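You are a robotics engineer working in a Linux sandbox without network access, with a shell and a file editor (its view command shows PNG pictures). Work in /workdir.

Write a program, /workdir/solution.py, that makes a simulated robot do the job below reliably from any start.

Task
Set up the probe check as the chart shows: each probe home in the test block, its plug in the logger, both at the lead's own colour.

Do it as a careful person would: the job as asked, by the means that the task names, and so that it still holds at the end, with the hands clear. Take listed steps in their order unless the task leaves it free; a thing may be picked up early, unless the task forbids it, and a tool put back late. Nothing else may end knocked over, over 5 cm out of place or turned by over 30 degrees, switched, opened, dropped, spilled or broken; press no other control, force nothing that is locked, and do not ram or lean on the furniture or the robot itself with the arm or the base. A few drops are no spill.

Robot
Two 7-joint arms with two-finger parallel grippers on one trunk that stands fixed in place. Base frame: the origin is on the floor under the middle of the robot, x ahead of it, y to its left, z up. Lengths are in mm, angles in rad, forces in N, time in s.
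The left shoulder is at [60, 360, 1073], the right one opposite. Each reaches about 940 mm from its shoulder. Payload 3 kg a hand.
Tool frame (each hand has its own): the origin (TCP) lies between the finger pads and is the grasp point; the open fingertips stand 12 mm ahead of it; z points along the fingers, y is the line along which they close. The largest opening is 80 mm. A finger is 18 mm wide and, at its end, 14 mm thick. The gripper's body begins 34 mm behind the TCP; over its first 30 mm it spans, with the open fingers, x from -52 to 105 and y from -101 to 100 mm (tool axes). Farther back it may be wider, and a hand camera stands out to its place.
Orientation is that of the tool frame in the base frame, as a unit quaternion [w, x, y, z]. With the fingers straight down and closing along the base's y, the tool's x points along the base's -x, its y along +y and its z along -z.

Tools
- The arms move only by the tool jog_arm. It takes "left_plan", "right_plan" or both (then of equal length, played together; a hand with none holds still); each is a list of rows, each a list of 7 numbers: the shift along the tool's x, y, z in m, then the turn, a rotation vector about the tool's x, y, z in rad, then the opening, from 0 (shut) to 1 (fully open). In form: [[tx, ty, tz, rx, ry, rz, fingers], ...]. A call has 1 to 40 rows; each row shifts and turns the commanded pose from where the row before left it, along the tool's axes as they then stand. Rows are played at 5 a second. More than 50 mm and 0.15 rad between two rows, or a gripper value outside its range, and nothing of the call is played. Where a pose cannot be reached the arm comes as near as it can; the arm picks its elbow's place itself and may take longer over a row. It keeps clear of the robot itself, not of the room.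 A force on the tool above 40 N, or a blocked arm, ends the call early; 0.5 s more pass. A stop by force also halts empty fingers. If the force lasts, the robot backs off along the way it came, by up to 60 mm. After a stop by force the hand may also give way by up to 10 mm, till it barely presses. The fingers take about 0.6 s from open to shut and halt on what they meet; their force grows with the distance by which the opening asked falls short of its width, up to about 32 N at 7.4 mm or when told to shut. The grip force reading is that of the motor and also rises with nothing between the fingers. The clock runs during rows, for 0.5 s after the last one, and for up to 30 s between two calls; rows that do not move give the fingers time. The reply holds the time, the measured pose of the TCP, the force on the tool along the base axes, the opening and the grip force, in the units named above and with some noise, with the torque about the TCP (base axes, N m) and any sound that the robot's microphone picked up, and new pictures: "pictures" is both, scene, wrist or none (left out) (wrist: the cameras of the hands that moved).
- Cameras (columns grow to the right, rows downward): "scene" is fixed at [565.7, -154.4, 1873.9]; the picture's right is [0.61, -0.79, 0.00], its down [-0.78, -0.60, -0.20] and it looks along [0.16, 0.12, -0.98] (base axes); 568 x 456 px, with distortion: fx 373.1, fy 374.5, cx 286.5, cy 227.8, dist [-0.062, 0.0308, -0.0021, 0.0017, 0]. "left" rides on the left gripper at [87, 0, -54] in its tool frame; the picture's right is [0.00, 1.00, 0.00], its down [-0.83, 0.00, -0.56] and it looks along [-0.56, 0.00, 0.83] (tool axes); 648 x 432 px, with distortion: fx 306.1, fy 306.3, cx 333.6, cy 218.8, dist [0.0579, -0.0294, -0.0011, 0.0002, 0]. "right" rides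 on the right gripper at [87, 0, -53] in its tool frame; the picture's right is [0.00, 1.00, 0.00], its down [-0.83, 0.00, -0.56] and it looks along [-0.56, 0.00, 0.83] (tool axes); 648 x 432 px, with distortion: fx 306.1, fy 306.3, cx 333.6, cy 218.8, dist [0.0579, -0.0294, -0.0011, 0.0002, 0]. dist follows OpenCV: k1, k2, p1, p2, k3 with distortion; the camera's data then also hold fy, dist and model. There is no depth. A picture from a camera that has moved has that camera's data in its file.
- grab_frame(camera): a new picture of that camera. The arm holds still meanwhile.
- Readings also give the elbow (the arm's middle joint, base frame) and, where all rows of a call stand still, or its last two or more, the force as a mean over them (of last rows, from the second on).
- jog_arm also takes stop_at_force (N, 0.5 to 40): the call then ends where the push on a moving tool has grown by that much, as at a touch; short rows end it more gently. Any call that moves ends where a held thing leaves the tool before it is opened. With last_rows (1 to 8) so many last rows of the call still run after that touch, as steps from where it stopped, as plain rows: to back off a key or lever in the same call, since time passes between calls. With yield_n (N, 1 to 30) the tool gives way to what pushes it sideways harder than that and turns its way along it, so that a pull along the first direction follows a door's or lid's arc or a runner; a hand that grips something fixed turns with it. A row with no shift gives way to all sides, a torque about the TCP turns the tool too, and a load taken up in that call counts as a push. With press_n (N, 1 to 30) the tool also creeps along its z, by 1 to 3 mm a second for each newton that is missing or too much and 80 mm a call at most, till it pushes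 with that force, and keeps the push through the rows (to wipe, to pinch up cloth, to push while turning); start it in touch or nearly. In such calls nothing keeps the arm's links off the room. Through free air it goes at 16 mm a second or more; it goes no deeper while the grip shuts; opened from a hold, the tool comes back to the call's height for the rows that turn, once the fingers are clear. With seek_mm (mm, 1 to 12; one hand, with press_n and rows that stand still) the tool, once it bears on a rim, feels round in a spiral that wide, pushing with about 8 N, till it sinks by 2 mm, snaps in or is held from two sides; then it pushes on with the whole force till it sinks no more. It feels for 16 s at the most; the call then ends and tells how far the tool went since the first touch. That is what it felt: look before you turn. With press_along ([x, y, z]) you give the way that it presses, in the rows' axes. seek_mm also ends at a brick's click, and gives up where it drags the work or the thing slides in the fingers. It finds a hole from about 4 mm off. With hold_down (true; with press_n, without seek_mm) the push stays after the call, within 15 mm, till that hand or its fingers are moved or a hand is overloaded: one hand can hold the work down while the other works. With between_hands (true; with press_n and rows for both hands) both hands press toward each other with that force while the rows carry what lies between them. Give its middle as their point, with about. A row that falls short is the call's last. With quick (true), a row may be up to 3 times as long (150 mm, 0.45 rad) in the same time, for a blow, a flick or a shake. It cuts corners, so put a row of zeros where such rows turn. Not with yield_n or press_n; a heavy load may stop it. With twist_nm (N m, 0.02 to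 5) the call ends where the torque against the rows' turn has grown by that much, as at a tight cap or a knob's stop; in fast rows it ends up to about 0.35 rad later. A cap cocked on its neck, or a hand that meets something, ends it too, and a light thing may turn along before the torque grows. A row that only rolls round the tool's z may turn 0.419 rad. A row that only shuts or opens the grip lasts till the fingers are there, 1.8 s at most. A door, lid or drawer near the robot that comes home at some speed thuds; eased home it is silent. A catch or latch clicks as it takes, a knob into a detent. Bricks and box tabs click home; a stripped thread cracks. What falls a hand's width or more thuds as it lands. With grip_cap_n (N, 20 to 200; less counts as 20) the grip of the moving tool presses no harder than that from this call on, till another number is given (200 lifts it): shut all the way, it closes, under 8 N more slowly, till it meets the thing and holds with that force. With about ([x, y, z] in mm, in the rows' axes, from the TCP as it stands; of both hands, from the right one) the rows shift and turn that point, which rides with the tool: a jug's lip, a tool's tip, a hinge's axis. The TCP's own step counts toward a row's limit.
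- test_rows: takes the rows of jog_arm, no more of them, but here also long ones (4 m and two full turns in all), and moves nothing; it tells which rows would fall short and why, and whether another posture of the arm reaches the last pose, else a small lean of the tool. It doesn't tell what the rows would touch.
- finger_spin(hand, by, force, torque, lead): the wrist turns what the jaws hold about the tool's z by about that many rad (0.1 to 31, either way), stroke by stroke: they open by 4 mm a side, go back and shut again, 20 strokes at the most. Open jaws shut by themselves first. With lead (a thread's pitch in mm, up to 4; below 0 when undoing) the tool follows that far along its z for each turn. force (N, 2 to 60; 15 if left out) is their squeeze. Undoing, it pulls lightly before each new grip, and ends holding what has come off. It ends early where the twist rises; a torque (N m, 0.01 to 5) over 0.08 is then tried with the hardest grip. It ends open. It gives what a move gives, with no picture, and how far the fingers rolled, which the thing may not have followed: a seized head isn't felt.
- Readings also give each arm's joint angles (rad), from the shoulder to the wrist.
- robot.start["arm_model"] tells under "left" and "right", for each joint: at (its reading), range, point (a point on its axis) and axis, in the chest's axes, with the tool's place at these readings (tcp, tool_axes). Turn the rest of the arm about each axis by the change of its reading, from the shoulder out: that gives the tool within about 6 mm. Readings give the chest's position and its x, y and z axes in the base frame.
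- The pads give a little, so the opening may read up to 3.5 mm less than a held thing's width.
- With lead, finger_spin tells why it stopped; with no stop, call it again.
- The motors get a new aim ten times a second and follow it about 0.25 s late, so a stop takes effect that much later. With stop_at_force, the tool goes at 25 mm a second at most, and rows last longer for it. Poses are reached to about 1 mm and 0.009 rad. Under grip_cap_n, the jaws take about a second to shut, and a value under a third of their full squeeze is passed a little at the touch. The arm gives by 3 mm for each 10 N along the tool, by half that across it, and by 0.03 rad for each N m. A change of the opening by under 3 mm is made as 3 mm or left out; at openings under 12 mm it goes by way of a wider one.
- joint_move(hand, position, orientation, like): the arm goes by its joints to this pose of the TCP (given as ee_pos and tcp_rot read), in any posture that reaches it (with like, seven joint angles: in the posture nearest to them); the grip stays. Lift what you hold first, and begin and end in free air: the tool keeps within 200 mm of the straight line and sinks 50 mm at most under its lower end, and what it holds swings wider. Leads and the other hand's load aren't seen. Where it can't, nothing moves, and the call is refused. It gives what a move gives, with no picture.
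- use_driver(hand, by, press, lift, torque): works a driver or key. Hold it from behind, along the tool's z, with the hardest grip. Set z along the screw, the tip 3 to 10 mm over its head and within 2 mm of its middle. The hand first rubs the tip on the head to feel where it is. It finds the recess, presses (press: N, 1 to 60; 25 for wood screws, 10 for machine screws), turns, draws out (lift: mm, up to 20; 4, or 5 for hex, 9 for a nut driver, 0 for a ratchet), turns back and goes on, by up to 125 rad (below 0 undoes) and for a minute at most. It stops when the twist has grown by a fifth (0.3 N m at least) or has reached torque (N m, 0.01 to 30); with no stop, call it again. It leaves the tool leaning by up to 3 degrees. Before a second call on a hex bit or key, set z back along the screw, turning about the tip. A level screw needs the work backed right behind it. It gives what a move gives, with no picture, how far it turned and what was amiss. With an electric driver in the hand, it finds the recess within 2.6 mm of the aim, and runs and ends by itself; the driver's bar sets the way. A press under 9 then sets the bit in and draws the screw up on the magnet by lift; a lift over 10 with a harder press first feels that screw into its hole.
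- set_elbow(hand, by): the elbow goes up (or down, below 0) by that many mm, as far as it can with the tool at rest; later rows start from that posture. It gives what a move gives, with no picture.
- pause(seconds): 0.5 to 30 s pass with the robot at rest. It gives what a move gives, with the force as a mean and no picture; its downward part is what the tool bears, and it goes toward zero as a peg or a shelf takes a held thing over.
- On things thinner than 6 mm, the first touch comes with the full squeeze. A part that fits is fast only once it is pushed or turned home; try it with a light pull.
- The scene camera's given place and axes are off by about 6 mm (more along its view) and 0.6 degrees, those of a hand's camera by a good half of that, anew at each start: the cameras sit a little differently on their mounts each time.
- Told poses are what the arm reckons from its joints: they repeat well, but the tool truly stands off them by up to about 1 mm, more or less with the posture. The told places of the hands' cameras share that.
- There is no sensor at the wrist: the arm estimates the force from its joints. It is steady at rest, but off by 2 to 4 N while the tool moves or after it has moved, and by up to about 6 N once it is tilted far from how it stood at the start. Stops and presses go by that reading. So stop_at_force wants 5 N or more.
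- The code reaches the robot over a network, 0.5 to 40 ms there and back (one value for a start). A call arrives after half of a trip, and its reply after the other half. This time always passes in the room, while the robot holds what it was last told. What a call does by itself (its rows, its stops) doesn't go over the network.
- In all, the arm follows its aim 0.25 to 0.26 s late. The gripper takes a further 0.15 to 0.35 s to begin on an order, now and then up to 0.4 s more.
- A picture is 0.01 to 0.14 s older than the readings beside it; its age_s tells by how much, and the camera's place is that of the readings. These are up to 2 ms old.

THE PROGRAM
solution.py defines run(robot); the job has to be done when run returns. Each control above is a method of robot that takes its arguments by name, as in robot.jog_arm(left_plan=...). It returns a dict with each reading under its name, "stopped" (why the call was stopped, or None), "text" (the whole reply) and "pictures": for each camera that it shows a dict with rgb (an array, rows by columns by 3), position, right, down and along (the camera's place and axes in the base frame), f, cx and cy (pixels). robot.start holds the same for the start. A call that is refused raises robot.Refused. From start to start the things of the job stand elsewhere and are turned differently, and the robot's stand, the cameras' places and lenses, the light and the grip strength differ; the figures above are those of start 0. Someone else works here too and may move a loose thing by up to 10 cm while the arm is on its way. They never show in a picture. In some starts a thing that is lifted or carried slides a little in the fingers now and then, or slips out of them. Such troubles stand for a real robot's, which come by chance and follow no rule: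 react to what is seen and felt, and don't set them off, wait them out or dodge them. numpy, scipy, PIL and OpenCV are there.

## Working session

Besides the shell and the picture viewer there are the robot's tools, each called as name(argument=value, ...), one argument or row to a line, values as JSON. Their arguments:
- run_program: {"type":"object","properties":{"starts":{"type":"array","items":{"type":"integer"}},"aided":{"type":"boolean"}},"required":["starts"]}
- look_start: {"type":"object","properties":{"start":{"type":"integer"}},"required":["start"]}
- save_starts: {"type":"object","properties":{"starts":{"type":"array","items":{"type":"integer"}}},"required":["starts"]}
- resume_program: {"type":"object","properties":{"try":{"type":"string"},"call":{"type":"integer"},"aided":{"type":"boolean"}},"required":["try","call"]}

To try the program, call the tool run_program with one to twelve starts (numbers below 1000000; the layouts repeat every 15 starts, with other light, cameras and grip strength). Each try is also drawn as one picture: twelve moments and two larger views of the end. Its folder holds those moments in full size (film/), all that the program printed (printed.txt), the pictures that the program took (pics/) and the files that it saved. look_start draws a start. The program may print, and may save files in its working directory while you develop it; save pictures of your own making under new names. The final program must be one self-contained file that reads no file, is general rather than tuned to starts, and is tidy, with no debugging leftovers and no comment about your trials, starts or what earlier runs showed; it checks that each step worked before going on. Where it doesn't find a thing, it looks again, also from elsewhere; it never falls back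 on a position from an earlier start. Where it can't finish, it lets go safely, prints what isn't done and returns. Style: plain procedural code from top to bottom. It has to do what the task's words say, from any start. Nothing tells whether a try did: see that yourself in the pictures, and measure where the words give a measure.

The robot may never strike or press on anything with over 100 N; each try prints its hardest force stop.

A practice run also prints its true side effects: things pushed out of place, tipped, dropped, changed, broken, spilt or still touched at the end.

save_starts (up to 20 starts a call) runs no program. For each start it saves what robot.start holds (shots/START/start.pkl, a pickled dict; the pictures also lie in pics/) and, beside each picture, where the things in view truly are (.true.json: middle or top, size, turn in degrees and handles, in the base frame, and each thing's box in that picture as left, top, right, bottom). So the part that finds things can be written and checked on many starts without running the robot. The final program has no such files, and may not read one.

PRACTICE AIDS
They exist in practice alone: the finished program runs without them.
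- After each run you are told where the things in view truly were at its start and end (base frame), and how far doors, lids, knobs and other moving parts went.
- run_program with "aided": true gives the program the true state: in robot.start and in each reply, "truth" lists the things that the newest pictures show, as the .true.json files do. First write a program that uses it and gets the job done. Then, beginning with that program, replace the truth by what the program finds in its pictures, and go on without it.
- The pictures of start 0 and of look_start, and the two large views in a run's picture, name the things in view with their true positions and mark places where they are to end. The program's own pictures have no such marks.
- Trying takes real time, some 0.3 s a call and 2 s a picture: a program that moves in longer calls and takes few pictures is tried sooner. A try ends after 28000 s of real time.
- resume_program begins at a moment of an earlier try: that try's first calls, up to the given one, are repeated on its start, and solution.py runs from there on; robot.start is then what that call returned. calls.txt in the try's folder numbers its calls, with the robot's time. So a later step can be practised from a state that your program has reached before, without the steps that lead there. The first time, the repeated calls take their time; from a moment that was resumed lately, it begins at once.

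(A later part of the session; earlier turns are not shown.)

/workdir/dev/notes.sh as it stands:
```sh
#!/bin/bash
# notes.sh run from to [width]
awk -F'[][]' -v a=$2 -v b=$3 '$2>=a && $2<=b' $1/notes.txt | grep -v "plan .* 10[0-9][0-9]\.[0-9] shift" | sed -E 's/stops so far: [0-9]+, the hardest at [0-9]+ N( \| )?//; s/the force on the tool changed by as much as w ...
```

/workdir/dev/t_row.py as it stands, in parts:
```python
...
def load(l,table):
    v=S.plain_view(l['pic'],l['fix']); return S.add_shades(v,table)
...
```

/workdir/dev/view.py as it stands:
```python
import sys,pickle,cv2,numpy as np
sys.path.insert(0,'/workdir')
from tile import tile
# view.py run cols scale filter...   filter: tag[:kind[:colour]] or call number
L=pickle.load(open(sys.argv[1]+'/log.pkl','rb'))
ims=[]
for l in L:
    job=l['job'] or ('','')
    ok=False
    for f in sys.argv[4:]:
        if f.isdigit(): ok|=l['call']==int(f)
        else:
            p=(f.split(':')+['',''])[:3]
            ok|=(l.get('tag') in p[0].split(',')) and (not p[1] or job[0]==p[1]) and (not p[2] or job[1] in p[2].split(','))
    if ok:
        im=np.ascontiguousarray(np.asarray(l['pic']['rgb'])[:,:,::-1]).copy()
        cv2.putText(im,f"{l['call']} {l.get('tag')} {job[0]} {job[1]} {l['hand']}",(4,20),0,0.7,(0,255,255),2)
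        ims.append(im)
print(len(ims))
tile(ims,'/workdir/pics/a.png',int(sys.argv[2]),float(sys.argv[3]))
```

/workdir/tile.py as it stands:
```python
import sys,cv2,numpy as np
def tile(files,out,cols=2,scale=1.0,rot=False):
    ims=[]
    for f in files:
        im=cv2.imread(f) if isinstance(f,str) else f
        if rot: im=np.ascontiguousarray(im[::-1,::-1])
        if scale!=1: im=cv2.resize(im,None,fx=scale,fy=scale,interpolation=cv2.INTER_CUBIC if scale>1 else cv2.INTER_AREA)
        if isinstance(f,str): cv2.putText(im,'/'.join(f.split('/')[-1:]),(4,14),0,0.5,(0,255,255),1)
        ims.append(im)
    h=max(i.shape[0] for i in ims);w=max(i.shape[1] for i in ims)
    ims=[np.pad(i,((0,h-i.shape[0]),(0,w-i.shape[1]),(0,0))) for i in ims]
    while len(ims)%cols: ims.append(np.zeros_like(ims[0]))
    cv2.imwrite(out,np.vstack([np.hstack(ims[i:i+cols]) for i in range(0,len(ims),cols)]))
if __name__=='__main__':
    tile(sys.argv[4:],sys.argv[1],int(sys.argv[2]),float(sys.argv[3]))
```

View /workdir/start0/pics/000_scene.png

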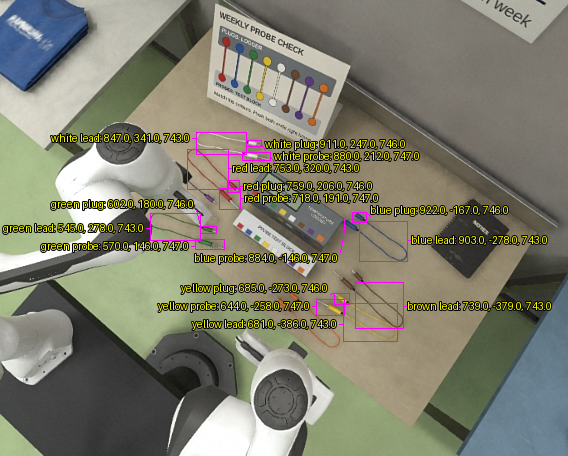

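View /workdir/runs/016_start33/film.png

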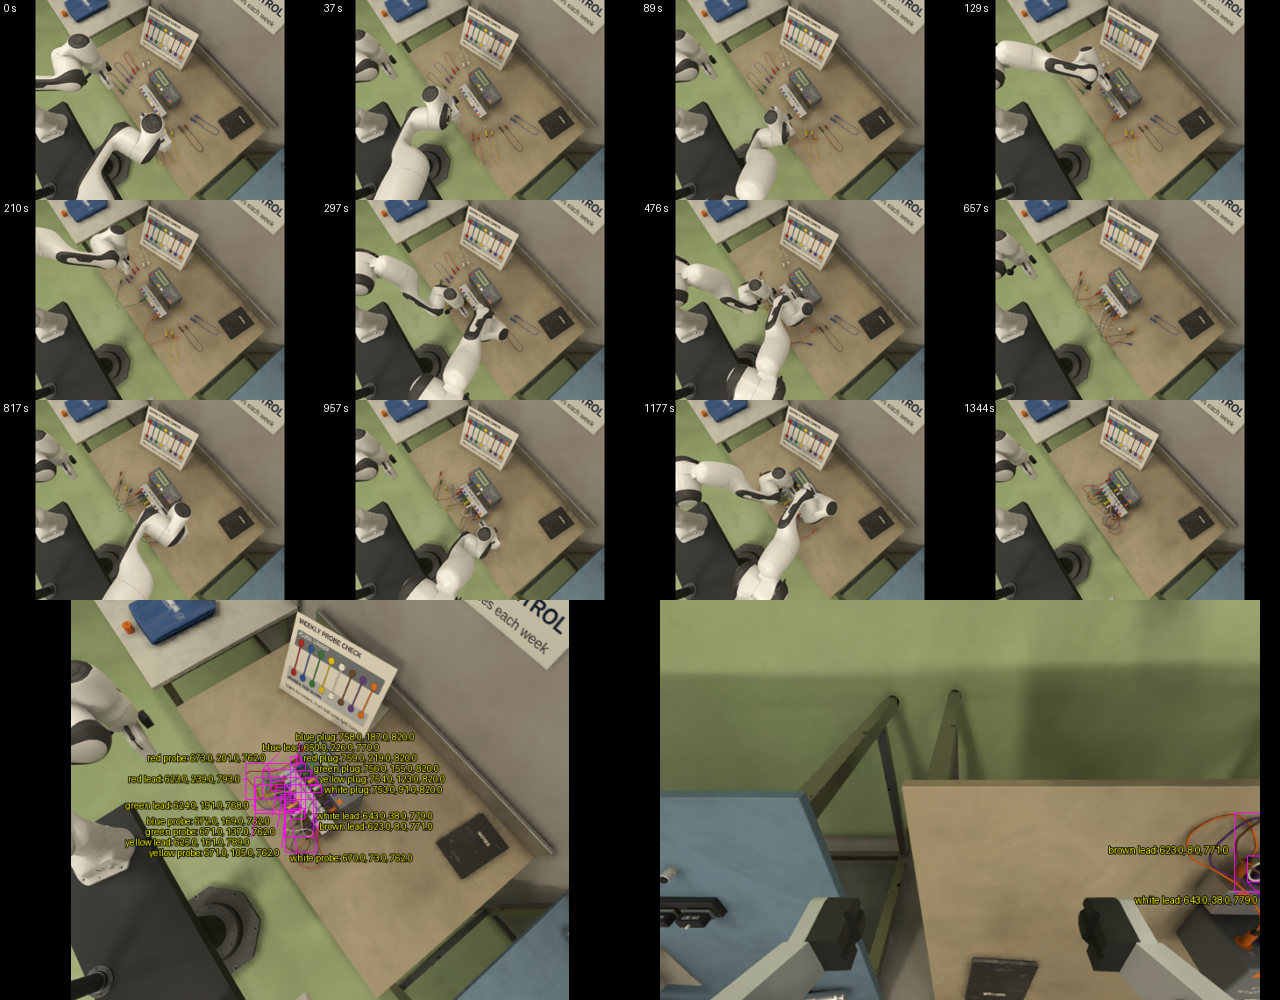

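```bash
cd /workdir && cat dev/prof.py; python dev/prof.py probe runs/016* | cut -c1-220 | head -90
```

```text
import re,glob,sys,numpy as np
def vec(s): return np.array(s.replace(',',' ').split(),float)
for f in sys.argv[2:]:
    job=None;on=False
    for l in open(f+'/notes.txt'):
        if '=====' in l: job=l.split()[2:4]
        m=re.search(r'\]\s+([lr]) (\S+) \[(.*?)\] \[(.*?)\] err.* F \[(.*?)\]',l)
        if m:
            p,a,F=vec(m[3]),vec(m[4]),vec(m[5])
            if on and m[1]==hand: out+=f" {d0+p[0]-p0[0]:.0f}:{-F[0]:.0f}"+(f"({p[1]-p0[1]:.1f},{p[2]-p0[2]:.1f};{F[1]:.0f},{F[2]:.0f})" if F[0]<-5 and d0+p[0]-p0[0]<30 else '')
            last=(m[1],p,a)
        m=re.search(r'hold \[(.*)\] yaw (\S+) pitch (\S+)',l)
        if m: pitch=float(m[3]);hyaw=float(m[2])
        m=re.search(r'entered \[(.*?)\]',l)
        if m and job[0]==sys.argv[1]:
            on=True;e=vec(m[1]);d0=e[0];hand,p0,a0=last;out=f"{f[-2:]} {job[1][:3]} {hand} y{e[1]:.1f} z{e[2]:.1f} t{a0[1]-pitch:.1f} |"
        if on and ('pushed' in l or 'not snapped' in l):
            print(out,'SNAP' if 'pushed' in l else '');on=False
30 ora r y-0.8 z0.2 t0.1 | 5:1 10:1 13:2 18:3 21:6(0.7,0.1;-1,4) 24:14(0.9,0.5;-2,4) 29:7(0.6,0.5;-0,0) 31:7 35:6 37:6 40:7 SNAP
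30 gre l y0.3 z0.1 t0.1 | 6:0 10:1 14:2 18:5 22:8(0.3,-0.2;-2,-2) 24:15(0.2,-0.1;1,-1) 28:10(0.5,-0.4;-1,-1) 32:10 35:11 38:10 41:8 SNAP
30 pur l y0.1 z0.2 t0.8 | 5:0 10:-0 14:2 19:2 22:5(0.0,0.4;1,-0) 25:10(-0.2,0.3;3,-0) 29:7(-0.1,0.2;0,-2) 33:8 
30 yel r y0.3 z0.0 t0.2 | 6:1 10:0 15:2 19:3 23:6(0.8,-0.3;-2,-1) 24:11(0.9,-0.3;-2,0) 28:7(1.0,-0.4;-2,0) 31:6 34:6 
30 red l y0.0 z0.1 t-0.0 | 6:-2 10:0 14:1 17:7(0.4,0.1;-1,-0) 12:-0 14:4 19:8(0.6,0.5;2,-2) 14:3 16:7(0.4,0.1;2,1) 11:1 14:4 18:4 22:8(1.2,0.2;-2,-1) 20:-5 20:6(1.1,0.5;0,-2) 
30 red l y0.1 z-0.0 t-0.7 | 5:2 10:0 15:2 18:3 22:8(0.5,-0.7;0,0) 24:12(0.5,-1.0;1,-0) 29:9(0.9,-1.1;2,-2) 32:7 35:7 38:7 40:11 SNAP
30 bro r y0.2 z-0.4 t0.2 | 5:-0 10:1 14:1 17:5(0.6,0.7;-3,0) 22:6(0.4,0.5;-3,-1) 24:12(0.9,0.6;-4,1) 29:7(1.0,0.2;-3,1) 32:7 35:6 38:6 40:9 SNAP
30 whi l y-0.3 z-0.5 t0.5 | 7:-0 10:2 15:2 19:3 23:6(0.6,0.3;3,-2) 25:12(0.8,0.2;4,0) 28:8(0.9,0.0;4,0) 32:8 
31 ora r y-0.9 z0.5 t-0.1 | 5:2 9:2 14:4 17:4 21:6(0.3,-0.1;2,-1) 23:13(0.6,-0.2;0,1) 28:8(0.6,-0.3;0,1) 31:9 34:9 37:9 40:8 SNAP
31 gre l y-0.2 z0.1 t0.3 | 5:0 9:2 15:-0 17:6(0.2,0.1;2,-1) 22:4 24:12(0.3,0.2;2,0) 26:14(0.1,-0.1;2,2) 31:7 34:9 37:7 40:6 SNAP
31 yel r y-0.2 z0.3 t-0.3 | 6:2 10:3 15:3 17:7(0.0,0.1;-0,2) 23:6(0.0,0.1;1,1) 24:13(0.2,-0.3;-2,3) 29:8(0.0,-0.4;0,-0) 31:8 
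31 pur l y0.0 z0.5 t1.5 | 6:-0 10:1 14:1 19:2 22:5 25:10(-0.5,1.2;0,2) 28:7(-0.8,0.7;-1,0) 31:9 34:8 
31 bro r y0.3 z-0.1 t-0.1 | 6:2 9:3 14:2 17:8(0.2,-0.2;-1,1) 22:6(-0.1,-0.3;-1,-1) 23:16(0.2,-0.6;-2,1) 29:9(0.2,-0.7;-1,0) 31:10 34:10 37:9 40:10 SNAP
31 red l y-0.0 z-1.7 t-0.4 | 7:2 11:2 15:2 19:2 23:3 25:7(-0.2,-0.3;2,0) 29:6(-0.1,-0.3;3,-1) 32:5 35:6 38:6 40:6 SNAP
31 blu r y-0.2 z0.3 t0.3 | 7:1 11:2 15:3 20:5 23:8(0.1,0.2;-0,0) 25:11(0.2,0.1;-0,1) 28:12(0.4,0.1;-2,2) 31:9 
31 whi l y0.1 z-2.2 t0.4 | 7:-0 11:2 15:4 18:6(-0.2,-0.2;3,2) 13:0 16:4 20:3 22:12(-0.2,0.2;3,0) 26:13(-0.8,0.2;2,1) 30:10 34:9 
32 gre l y0.1 z-0.0 t1.0 | 5:3 9:1 13:1 17:6(0.4,0.4;3,-0) 22:2 24:8(0.4,0.4;4,-0) 28:7(0.4,0.4;3,-1) 31:6 34:6 37:6 40:5 SNAP
32 ora r y-0.2 z0.4 t1.0 | 4:-2 9:-0 13:-0 18:2 22:3 24:12(0.5,0.7;-0,0) 29:6(0.7,0.7;0,0) 31:5 34:6 37:5 39:8 SNAP
32 yel r y-0.3 z0.1 t0.0 | 5:-0 9:-1 14:-1 17:4 23:2 24:10(0.8,-0.4;-1,1) 29:6(0.6,-0.4;1,1) 32:6 
32 pur l y0.1 z0.3 t0.8 | 5:-1 10:-0 14:1 19:1 22:5(0.1,0.1;-0,0) 24:12(0.0,0.7;2,1) 28:7(-0.2,0.3;0,-3) 30:10 33:10 
32 bro r y0.3 z-0.1 t0.9 | 5:-0 10:1 15:1 18:4 23:1 24:6(0.8,0.4;-0,1) 28:5(0.7,0.3;2,-0) 31:5 34:5 37:4 40:6 SNAP
32 red l y0.2 z0.2 t-0.5 | 6:0 11:1 15:1 17:6(0.1,-0.6;3,0) 22:5 24:11(0.4,-1.1;2,-1) 28:8(0.7,-1.3;3,1) 32:5 34:8 37:10 41:6 SNAP
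32 blu r y0.3 z-0.0 t0.1 | 6:0 10:-1 14:1 18:3 21:8(0.6,0.1;1,3) 18:-6 19:4 23:6(1.2,0.1;1,-4) 26:7(2.2,-0.2;3,-3) 30:8(3.4,-0.1;4,-6) 32:10 
32 blu r y0.0 z-0.0 t-0.2 | 5:1 10:1 14:2 19:4 22:5 25:10(1.1,-0.2;2,0) 28:8(1.6,-0.6;2,0) 30:9 34:8 
32 whi l y0.5 z0.1 t0.3 | 7:0 10:-0 15:0 19:2 23:6(0.0,0.2;1,0) 25:13(0.0,0.0;3,3) 29:8(-0.3,0.1;-0,-3) 32:7 
33 ora r y-0.5 z0.1 t0.3 | 5:0 10:1 14:-0 18:2 22:6(-0.4,0.6;0,2) 24:10(-0.1,0.3;0,2) 29:7(-0.2,0.3;-0,0) 32:6 34:6 37:6 40:6 SNAP
33 gre l y-0.1 z-0.3 t0.6 | 5:1 10:1 15:2 19:1 22:6(-0.7,0.3;-1,3) 25:12(-0.9,0.6;1,3) 29:7(-1.0,0.4;0,-0) 32:7 35:8 38:7 40:9 SNAP
33 yel r y-0.4 z0.4 t0.4 | 6:2 11:2 14:2 19:4 23:5(-0.1,0.3;-1,1) 24:11(0.0,0.0;-2,2) 29:7(-0.4,0.1;1,-1) 32:6 
33 pur l y-1.2 z-1.1 t-0.8 | 6:-2 10:-1 14:1 19:2 22:6(-0.8,-0.7;-1,2) 24:10(-1.0,-1.0;1,2) 29:7(-1.3,-1.2;0,1) 32:7 
33 red l y-0.1 z-0.0 t0.9 | 7:1 11:2 15:3 19:4 22:7(0.2,0.8;-2,2) 25:14(0.1,0.8;-1,3) 30:9(0.2,0.6;0,-2) 33:10 35:9 39:7 41:7 SNAP
33 bro r y-0.2 z0.1 t0.1 | 6:0 9:1 14:2 16:7(0.0,0.2;-0,-0) 22:4 23:13(-0.4,-0.3;-3,2) 25:16(-0.3,-0.5;-3,2) 31:6 34:8 37:8 40:8 SNAP
33 whi l y-0.3 z-0.1 t-0.1 | 6:1 10:-0 14:-0 17:7(-0.7,-0.2;2,1) 22:3 25:10(-0.9,-0.3;3,2) 29:7(-0.8,-0.5;-0,0) 32:6 
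33 blu r y-0.0 z-1.1 t-0.6 | 6:-0 10:1 14:1 18:2 22:4 24:9(0.5,-0.1;-1,0) 27:9(0.8,-0.9;-2,1) 32:7 
36 ora r y-0.4 z-0.1 t0.4 | 5:1 9:2 14:1 16:7(-0.1,-0.2;1,0) 21:5(-0.3,0.0;3,-1) 24:12(0.0,0.0;1,1) 28:8(0.0,-0.1;1,2) 31:6 34:7 37:9 40:9 SNAP
36 gre l y0.0 z-0.2 t-0.2 | 5:-2 10:-0 14:-0 19:0 22:3 25:10(-0.8,-0.5;1,2) 29:5 32:5 35:5 38:6 40:8 SNAP
36 pur l y-0.4 z0.2 t0.1 | 6:-1 10:-1 14:2 19:1 21:8(-0.5,0.1;1,1) 19:-5 20:4 23:7(-1.1,0.2;1,-0) 26:6(-1.9,0.1;-1,-1) 28:8(-2.2,-0.1;-3,-0) 31:6 34:6 
36 pur l y-0.1 z0.1 t0.6 | 5:0 10:-0 13:2 19:0 21:7(-0.6,0.7;3,1) 17:-3 19:3 22:7(-0.7,0.9;2,-1) 26:8(-1.3,0.7;0,-0) 30:7(-2.2,0.4;0,-2) 32:8 
36 pur l y-0.3 z0.2 t0.5 | 6:-2 11:-1 14:4 19:1 22:8(0.4,0.7;0,0) 19:-4 21:3 24:8(-0.3,0.6;2,-0) 26:8(-0.6,0.5;-1,-0) 29:8(-1.1,0.4;-3,-1) 31:6 
36 pur r y-0.4 z0.5 t-0.2 | 5:3 10:2 14:5 19:4 20:10(0.2,-0.4;-1,2) 17:-3 19:5(-0.1,0.0;0,-0) 21:11(0.1,-0.4;-0,2) 19:-1 21:8(0.0,-0.7;-2,4) 22:16(0.2,-1.8;-3,6) 20:2 22:10(0.3,-0.5;-3,0) 18:-1 20:6(-0.1,-0.5;2,1) 22:14(
36 yel r y-0.1 z-0.0 t0.1 | 6:3 11:2 14:5(0.0,0.2;2,1) 19:6(0.2,0.0;2,-0) 22:8(0.0,-0.4;3,1) 25:12(0.1,-0.3;3,2) 29:9(0.6,-0.4;2,0) 32:10 
36 red l y0.1 z0.1 t-0.2 | 5:-2 10:-1 15:0 19:2 22:7(-0.1,-0.4;0,-0) 24:13(0.1,-0.8;1,1) 29:6(0.1,-0.9;0,0) 33:6 35:7 38:6 41:8 SNAP
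36 bro r y0.3 z-0.1 t1.1 | 5:2 9:1 14:3 17:7(-0.1,1.2;-0,1) 22:8(-0.1,0.9;-1,2) 24:14(0.0,1.0;-2,2) 28:10(0.1,0.9;0,1) 31:9 34:9 37:9 41:8 SNAP
36 whi l y0.5 z-0.2 t0.1 | 5:-2 10:-1 13:1 19:1 22:5(0.0,0.0;0,-0) 18:-6 19:5 21:9(0.0,0.0;1,0) 20:-4 21:3 24:10(0.0,-0.4;2,4) 28:5(0.1,-0.5;0,2) 30:4 33:5 
36 blu r y-0.1 z-0.1 t-0.2 | 6:2 10:2 14:4 19:4 22:8(0.4,0.0;-1,1) 25:12(0.6,-0.1;-2,0) 28:12(1.0,-0.5;-1,0) 32:11 
38 ora r y0.5 z0.1 t0.9 | 7:1 12:-0 16:2 21:2 24:4 25:10(0.3,0.6;0,0) 29:7(0.3,0.4;1,-1) 32:7 35:7 38:6 42:6 SNAP
38 gre l y0.0 z-0.3 t0.2 | 6:1 10:0 15:1 19:3 23:6(0.5,0.0;1,2) 25:13(0.0,0.1;1,5) 29:7(0.1,0.1;-1,3) 32:7 36:7 39:6 41:8 SNAP
38 pur l y-0.3 z0.2 t-0.2 | 7:1 10:0 14:3 18:5(0.2,-0.4;2,-1) 21:10(0.1,-0.7;4,2) 18:-2 20:6(0.4,-0.1;0,-1) 22:10(0.1,-0.3;1,1) 27:8(0.1,-0.5;1,1) 30:8(-0.6,-0.6;2,1) 33:9 
38 pur l y-1.2 z0.7 t-0.1 | 5:2 10:1 13:6(-0.3,-0.2;3,1) 17:4 20:10(0.0,-0.6;3,2) 18:-3 19:6(0.2,0.0;2,-1) 22:8(0.1,-0.1;2,1) 27:12(-0.6,0.0;1,2) 29:8(-0.9,-0.3;-2,-1) 32:9 
38 pur l y-0.4 z-0.2 t-0.0 | 6:0 10:1 14:5 19:4 21:11(0.8,0.3;1,1) 18:-1 20:5 23:8(0.3,0.6;0,-2) 27:6(0.0,0.4;-0,-2) 29:7(-0.5,0.7;-2,-2) 31:9 
38 pur r y1.5 z-0.7 t-0.1 | 9:1 13:1 18:3 23:2 26:7(0.9,-0.1;-2,-1) 27:11(0.6,-0.2;-3,1) 31:6 34:5 38:6 40:6 43:8 SNAP
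38 yel r y0.0 z0.4 t0.3 | 6:1 10:2 14:5(0.3,-0.1;-3,0) 19:4 23:6(0.2,0.1;-0,-0) 25:13(0.3,0.1;-3,2) 29:7(0.3,-0.1;-1,0) 32:7 
38 red l y0.2 z0.3 t-0.2 | 5:1 9:1 14:1 17:4 21:5(0.5,0.0;0,0) 23:11(0.6,-0.3;2,4) 28:6(0.7,-0.5;1,1) 31:6 34:7 37:7 39:7 SNAP
38 bro r y-0.2 z0.6 t0.4 | 7:0 11:2 15:4 20:4 23:8(0.5,0.2;-2,1) 25:12(0.5,-0.3;-2,2) 29:7(0.7,-0.3;-2,-0) 32:7 35:7 39:7 40:9 SNAP
38 blu r y-0.7 z-0.1 t-0.3 | 6:1 10:2 15:4 19:4 23:7(0.6,-0.5;-1,-0) 25:11(1.0,-0.7;-1,1) 30:6 33:7 
38 whi l y-0.2 z-0.4 t0.2 | 6:-0 10:-0 14:-0 17:4 23:3 25:12(0.0,0.3;4,2) 29:6(0.5,0.0;3,1) 33:6 
42 gre l y1.1 z-0.5 t-0.8 | 6:1 10:1 13:3 16:6(-0.3,-0.5;1,-0) 22:5 23:14(-0.7,-0.9;1,0) 25:18(-0.6,-1.0;4,2) 31:8 33:9 36:8 40:8 SNAP
42 ora r y-0.2 z-0.1 t-0.6 | 6:0 10:2 15:2 17:9(-0.2,-0.1;1,0) 12:-2 15:4 16:16(0.1,0.4;-1,1) 15:-1 17:4 22:4 24:9(-0.1,-0.7;-0,3) 26:15(0.3,-1.0;0,3) 31:8 33:8 37:7 40:9 SNAP
42 pur l y-0.1 z-0.0 t1.3 | 5:2 11:1 14:3 19:3 22:7(-0.5,0.7;2,1) 25:11(-0.8,0.7;2,2) 29:9(-1.2,0.5;0,-0) 32:9 
42 yel r y0.2 z-0.1 t-0.2 | 5:2 10:2 14:3 19:4 22:4 24:11(-0.1,-0.2;-1,-1) 29:7(0.2,-0.2;-0,-1) 31:9 34:9 
42 red l y0.1 z0.2 t-0.2 | 5:2 10:2 13:1 16:8(0.0,-0.3;-1,0) 21:5 23:13(-0.2,-0.8;3,2) 25:16(-0.5,-0.9;3,2) 30:10 34:9 37:9 40:8 SNAP
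42 bro r y0.1 z-0.0 t0.9 | 6:2 11:3 15:3 19:4 23:6(0.1,0.3;-1,-2) 25:12(-0.1,0.3;-0,1) 29:10(-0.4,0.5;0,-3) 32:9 35:9 39:7 41:10 SNAP
42 whi l y0.6 z0.3 t0.4 | 5:1 10:1 14:0 18:2 22:7(-0.3,0.2;-0,-0) 18:-6 19:4 21:11(-0.1,0.2;2,-1) 19:-3 21:4 23:11(-0.4,0.0;4,3) 28:6(-0.3,-0.4;0,1) 30:7(-0.5,-0.3;2,2) 33:7 
42 blu r y-0.4 z-0.2 t-0.2 | 6:2 11:2 14:2 19:3 23:9(0.2,-0.4;-2,1) 25:10(0.3,-0.3;0,-3) 29:12(0.8,-0.6;-1,-2) 31:14 34:12 
44 gre l y0.2 z-1.6 t-0.3 | 7:2 10:1 15:2 19:3 23:5 25:10(-0.2,0.3;1,1) 26:14(-0.3,0.3;2,3) 32:8 34:8 37:8 40:8 SNAP
44 ora r y-0.2 z0.4 t0.3 | 6:-0 11:0 15:1 18:4 23:6(0.1,0.5;-1,-0) 25:12(0.0,0.4;-1,2) 29:7(0.2,0.1;-0,0) 33:7 36:6 38:7 41:6 SNAP
44 pur r y-0.1 z0.5 t0.3 | 5:2 10:0 13:3 18:4 21:8(0.0,0.1;-2,-1) 19:-8 19:5 21:11(0.0,0.4;-2,-1) 19:-3 21:5 23:10(0.2,-0.6;-4,5) 28:6(-0.1,-0.6;-2,2) 31:7 35:6 38:6 SNAP
44 yel r y0.2 z-0.2 t0.3 | 5:-0 9:0 14:1 17:5 22:3 24:9(-0.1,0.4;-2,3) 29:6(-0.4,0.0;-0,1) 31:8 34:6 
44 red l y0.4 z0.4 t0.2 | 6:3 10:3 14:4 17:10(-0.3,0.4;1,1) 12:-1 13:10(-0.3,1.3;2,1) 10:-0 14:5 19:4 22:8(-0.1,-0.3;1,3) 27:9(-0.3,-0.7;1,2) 29:8(-0.5,-0.7;0,1) 32:9 36:9 38:8 40:13 SNAP
44 bro r y0.1 z-0.1 t-0.2 | 6:1 10:-0 14:1 16:9(-0.1,-0.1;-2,1) 13:-1 14:7(0.0,1.2;-2,0) 16:16(0.0,0.8;-4,1) 14:-0 17:5(-0.3,-0.3;-2,2) 22:4 24:10(-0.5,-0.7;-2,4) 25:13(-0.6,-0.8;-3,3) 31:8 34:9 37:9 40:8 SNAP
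44 whi l y0.0 z0.3 t0.3 | 6:2 11:1 14:2 19:4 22:8(0.0,0.3;1,2) 19:-7 19:4 22:10(-0.5,0.4;0,0) 27:9(-0.4,0.2;0,-1) 30:8 34:8 
44 blu r y-0.2 z0.1 t0.1 | 6:1 11:1 15:3 19:3 22:7(0.2,0.0;-0,1) 25:10(0.7,-0.1;-2,3) 29:7(0.6,-0.4;-1,1) 32:8 
```

```bash
cd /workdir && python - <<'E'
import pickle,cv2,numpy as np,sys
sys.path.insert(0,'/workdir')
from tile import tile
ims=[]
for r in (30,31,32,33,36,38,42,44):
    L=pickle.load(open(f'runs/016_start{r}/log.pkl','rb'))
    for l in L:
        if l.get('tag')=='high' and l['job'] in (('probe','blue'),('probe','white')) and len(ims)<12:
            im=np.ascontiguousarray(np.asarray(l['pic']['rgb'])[:,:,::-1]).copy()
            cv2.putText(im,f"{r} {l['call']} {l['job'][1]} {l['hand']}",(4,20),0,0.7,(0,255,255),2); ims.append(im)
tile(ims,'pics/a.png',3,0.8)
E
```

```text
(no output)
```

View /workdir/pics/a.png

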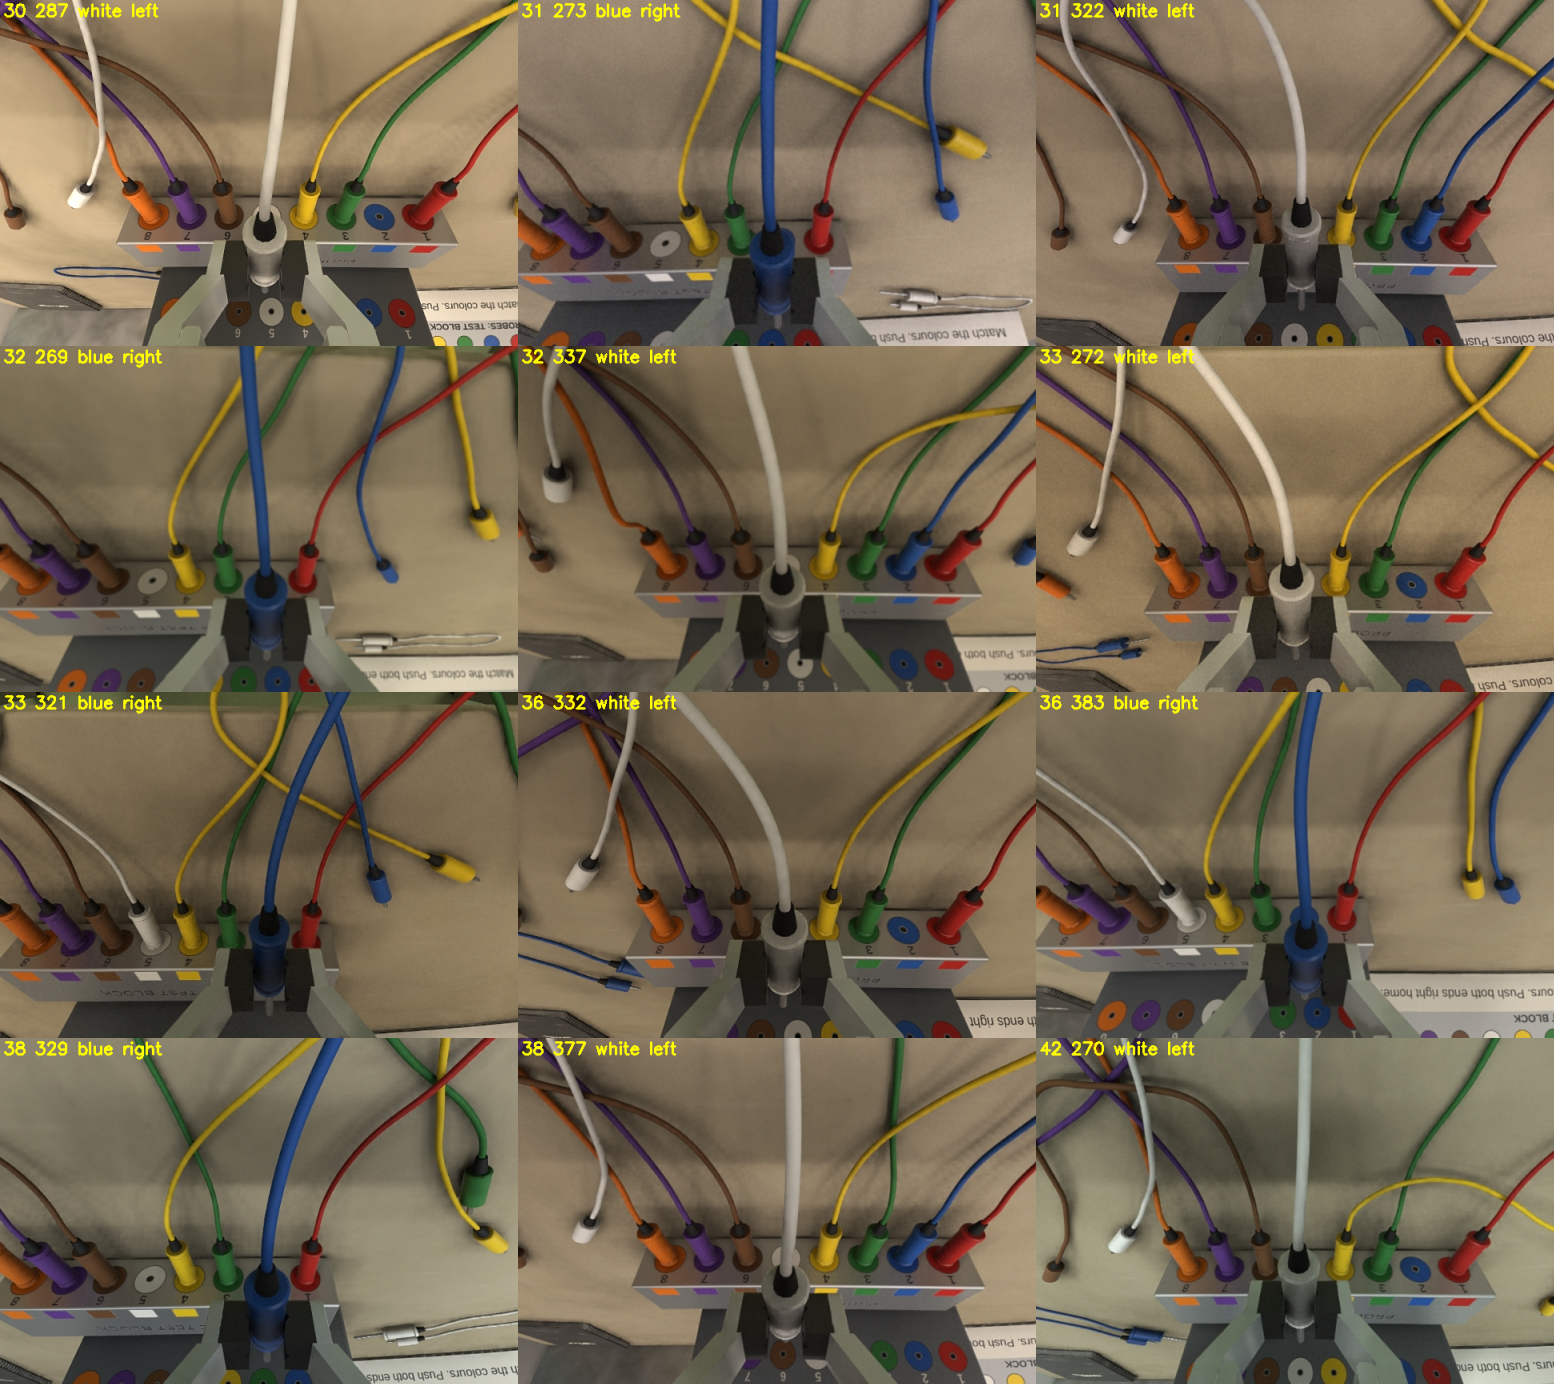

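```bash
cd /workdir && dev/notes.sh runs/016_start31 493 512 200 | grep -v "plan\|row \|offset"; python dev/view.py runs/016_start31 3 0.8 hover,lifted,high,near,entered,deep,search:plug:green
```

```text
[493] l 1117.7 [603.6 282.5 754.9] [52.2 12. 0.1] err [0.1 -0.2 0.3] F [0.3, 1.6, -0.8] o 22.4 
[494] l 1119.4 [603.7 282.5 754.9] [52.2 12. 0.1] err F [0.0, 1.4, -0.5] o 11.9 
[495] l 1121.5 [600.4 280. 813.8] [52.2 11.9 0.] err [-0.5 0.6 -0.4] F [-1.5, -0.6, 0.6] o 11.9 
[495] hold [-1.48 -0.91 8.77] yaw -0.13 pitch 12.25 share 0.91
[496] l 1127.4 [692.3 38.8 893.4] [-1.1 12.5 -0.2] err [-1.2 -0.8 0.5] F [-0.8, 2.3, 0.5] o 11.9 
[496] hold [-2.31 -1.05 9.21] yaw 0.05 pitch 12.08 share 0.89
[496] steady [778.99 -101.06 883.51] 142 0 28 76.93523323903673
[497] r 1132.9 [777.1 -104.6 894.4] [-0.7 0.1 37.3] err [-1.8 2.5 0.9] F [-1.7, -1.1, 3.0] o 0.0 
[499] r 1136.5 [778.9 -101.5 882.3] [-1.5 0.7 37.] err F [1.2, 0.8, 26.2] o 0.0 
[500] l 1139.4 [707.3 40. 828.5] [-1.1 12.1 -0.3] err [-0.5 0.5 0.5] F [-1.1, 1.9, -0.6] H[0.8, 0.7, 26.6] o 11.9 
[500] hold [-2.23 -1.33 8.73] yaw -0.04 pitch 11.8 share 0.83
[501] l 1141.6 [715.5 39.3 827.3] [-1.1 12.1 -0.5] err [0.9 -0.4 -0.3] F [-1.0, 0.5, -1.6] H[1.5, 1.1, 26.0] o 2.0 
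[501] hold [-3.41 -1.48 10.26] yaw -0.19 pitch 12.78 share 0.24
[502] l 1143.2 [717.6 39.4 827.8] [-1.2 12.1 0.1] err [0. 0.1 -0.2] F [-1.0, -0.4, 1.0] H[0.7, 0.7, 26.7] o 2.0 
[503] l 1144.1 [720.2 38.5 828.] [-1.2 12.1 0.1] err [-0.4 -0.6 -0.] F [-1.2, 2.6, 0.3] H[0.6, 0.8, 26.5] o 2.0 
[504] l 1145.8 [727.1 38.3 828.4] [-1.2 12.1 0.1] err [-1.5 -0.4 0.4] F [-7.2, 3.4, 0.0] H[1.1, 0.7, 26.3] o 2.0 
[504] hold [-14.61 -1.58 10.49] yaw 0.31 pitch 34.21 share 0.3
[504] entered [4.33 -1.05 0.6]
[505] l 1148.3 [706.4 39.6 827.8] [-1.2 12.1 0.1] err [1.6 0.9 -0.6] F [0.7, 0.8, -0.6] H[1.0, 0.8, 26.1] o 2.0 
[506] l 1149.7 [707.8 38.9 828.3] [-1.2 12.1 0.1] err [-0. -0.7 0.4] F [0.2, 0.9, -1.2] H[0.5, 0.7, 26.6] o 2.0 
[506] hold [-2.79 -1.99 8.02] yaw -1.35 pitch 8.94 share 0.31
[507] r 1152.3 [774.6 -155.6 960.6] [-1.5 0.2 36.8] err [-2. 0. -13.6] F [-0.2, -0.2, 0.9] o 0.0 
[507] LOST plug green
[508] r 1155.8 [390.5 -450.8 1029.1] [0.2 -0.3 0.3] err [0.5 -0.8 -0.9] F [-2.1, 1.0, -1.1] o 0.0 
[509] l 1157.9 [718.8 40. 940.] [-0. -10.3 -0.3] err [0.3 1. 0.] F [0.2, 0.7, -0.2] o 79.9 
[510] l 1160.6 [619.3 216.6 970.] [0.1 -10. 0.4] err [-0.7 -0.6 0.] F [0.9, 1.6, -0.4] o 79.9 
[511] l 1163.0 [739.7 257.5 969.7] [-0. -9.9 -0.2] err [-0.3 0.3 -0.3] F [-1.6, 1.4, 0.9] o 79.9 
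[512] l 1166.2 [580.1 36.5 940.6] [-0. -9.9 -0.2] err [0.1 -0.7 0.6] F [-0.3, 0.6, -0.7] o 79.9 
18
```

View /workdir/pics/a.png

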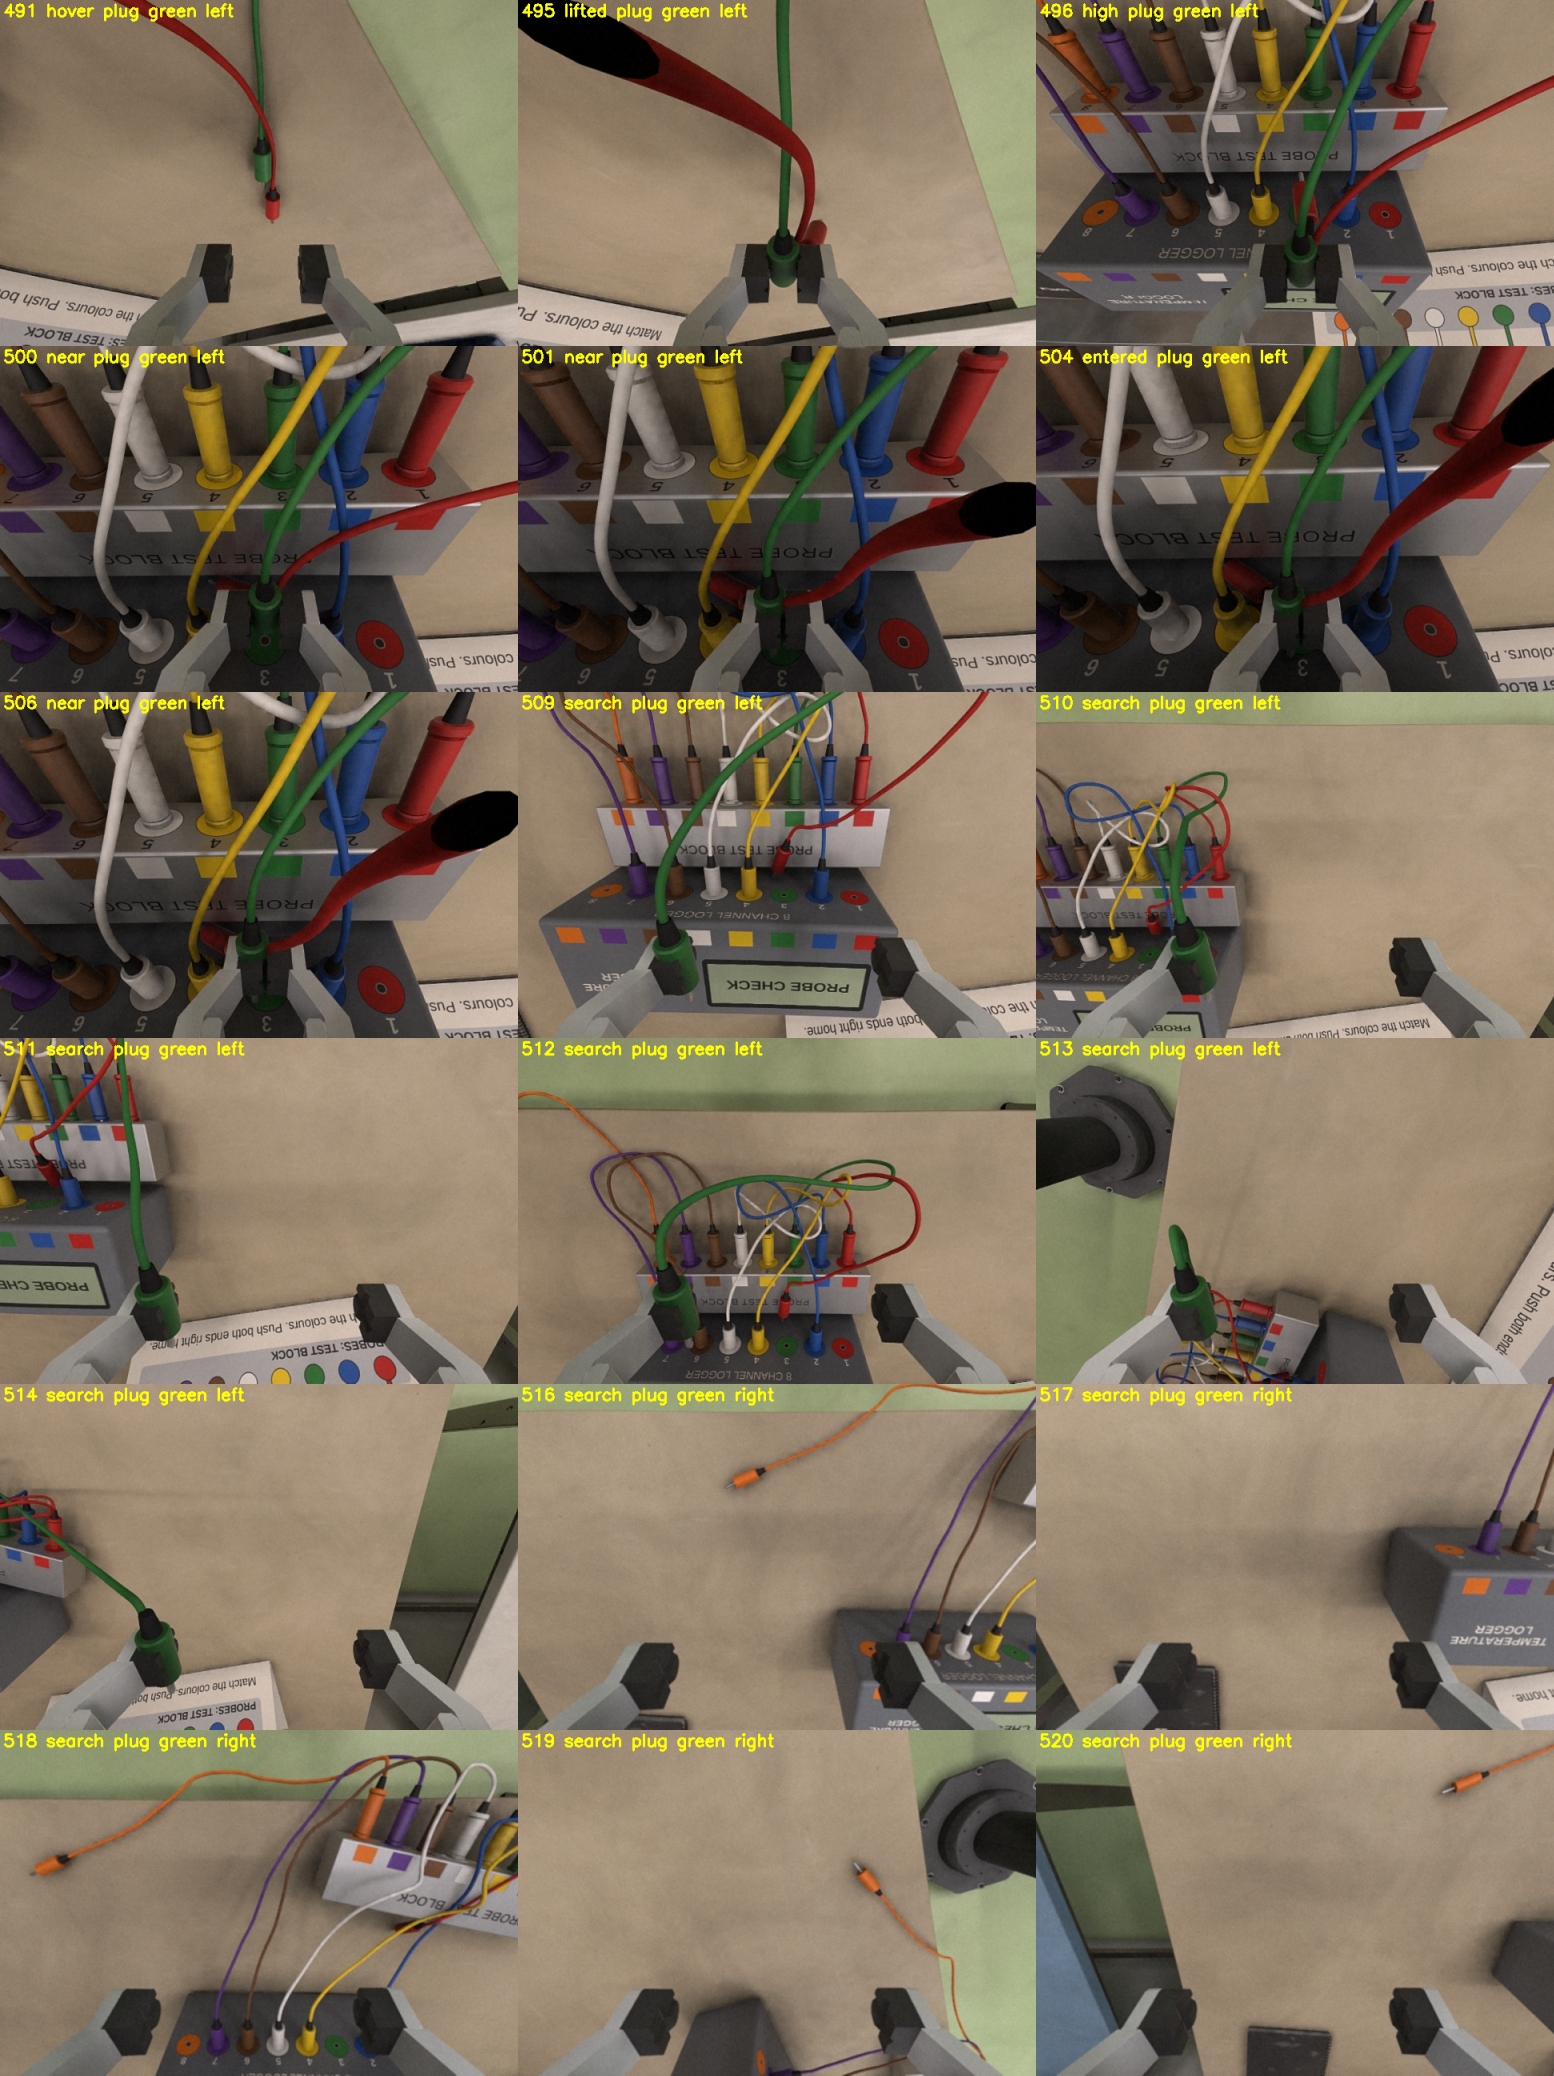

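```bash
cd /workdir && dev/notes.sh runs/016_start38 563 575 200 | grep -v "row \|offset"; python dev/view.py runs/016_start38 3 0.8 hover,search:plug:red
```

```text
[563] l 1273.9 [735.3 60.3 878.2] [0.3 11.8 -0.3] err F [0.5, 3.4, 1.3] o 50.2 
[563] stands out [-4. -0. 1.5] 0.87 outline [-1.5 -1. 1.5]
[563] ===== plug red 1273.9
[563] plan left 0.0 shift -2.5 slant 0 [39. 12. 0.] open 23 depth 8.4 room 27 spare 209 True
[564] r 1280.0 [391.1 -450.5 1030.3] [0.3 0.2 -0.] err [1.1 -0.5 0.3] F [-1.7, 0.0, -0.6] o 0.0 
[565] l 1284.2 [625.6 308.9 839.3] [39.2 12.2 0.] err [0.5 0.9 1.5] F [2.8, 2.5, 0.1] o 30.2 
[566] l 1287.5 [651.3 321.6 939.7] [0.2 -9.9 -0.2] err [-0.8 -0.3 -0.3] F [0.6, 3.0, -0.7] o 79.9 
[566] plan left 3.0 shift -5.0 slant 15 [82. 6. 0.] open 28 depth 7.5 room 10 spare 39 True
[566] plan right 18.2 shift -2.5 slant 15 [82. 12. 0.] open 28 depth 8.4 room 7 spare 30 False
[567] l 1294.1 [652.6 159.2 837.9] [82.2 6.2 0.2] err [-0.7 0.1 -0.5] F [0.0, 2.9, 0.2] o 30.1 
[568] l 1298.9 [652.7 322.2 940.] [0. -10.1 0.1] err [0.6 0.3 0.] F [0.4, 2.1, 1.2] o 80.0 
[568] plan left 3.0 shift -5.0 slant 15 [82. 6. 0.] open 28 depth 7.5 room 10 spare 41 True
[568] plan right 18.2 shift -2.5 slant 15 [82. 12. 0.] open 28 depth 8.4 room 7 spare 30 False
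[569] l 1306.1 [653. 158.5 838.7] [81.5 5.9 -0.1] err [-0. -0.9 0.3] F [0.2, 1.4, 0.6] o 29.8 
[570] l 1311.0 [652. 322.4 940.3] [-0. -9.9 -0.1] err [-0.1 0.5 0.3] F [-1.2, 3.6, 0.1] o 79.8 
[570] plan left 3.0 shift -5.0 slant 15 [82. 6. 0.] open 28 depth 7.5 room 10 spare 40 True
[570] plan right 18.2 shift -2.5 slant 15 [82. 12. 0.] open 28 depth 8.4 room 7 spare 30 False
[571] l 1317.0 [652.6 159.6 838.3] [82. 6.2 0.2] err [-0.4 0.1 -0.1] F [-0.4, 2.1, 2.1] o 30.2 
[572] l 1322.5 [652.3 322.1 939.3] [0.1 -10. 0.2] err [0.2 0.2 -0.7] F [-2.5, 1.4, -0.5] o 80.0 
[572] plan left 3.0 shift -5.0 slant 15 [83. 6. 0.] open 28 depth 7.5 room 10 spare 36 True
[572] plan right 18.2 shift -2.5 slant 15 [83. 12. 0.] open 28 depth 8.4 room 7 spare 30 False
[573] l 1329.5 [652.3 158.9 839.8] [83. 5.7 -0.1] err [-0.8 -0.3 1.4] F [-0.1, 1.7, 1.3] o 30.1 
[574] l 1334.3 [653. 321.7 939.9] [0.1 -10.1 0.] err [0.9 -0.2 -0.1] F [-0.2, 1.7, -0.1] o 79.5 
[574] plan left 3.0 shift -5.0 slant 15 [79. 6. 0.] open 28 depth 7.5 room 10 spare 47 True
[574] plan right 18.2 shift -2.5 slant 15 [79. 12. 0.] open 28 depth 8.4 room 7 spare 31 False
[575] l 1340.3 [652.4 158.9 838.4] [79.1 5.7 0.1] err [-0.4 -0.5 -0.] F [0.8, 2.6, 1.6] o 30.1 
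[575] ===== plug orange 1340.3
[575] plan right 0.0 shift -2.5 slant 0 [-29. 12. 0.] open 23 depth 8.4 room 27 spare 241 True
11
```

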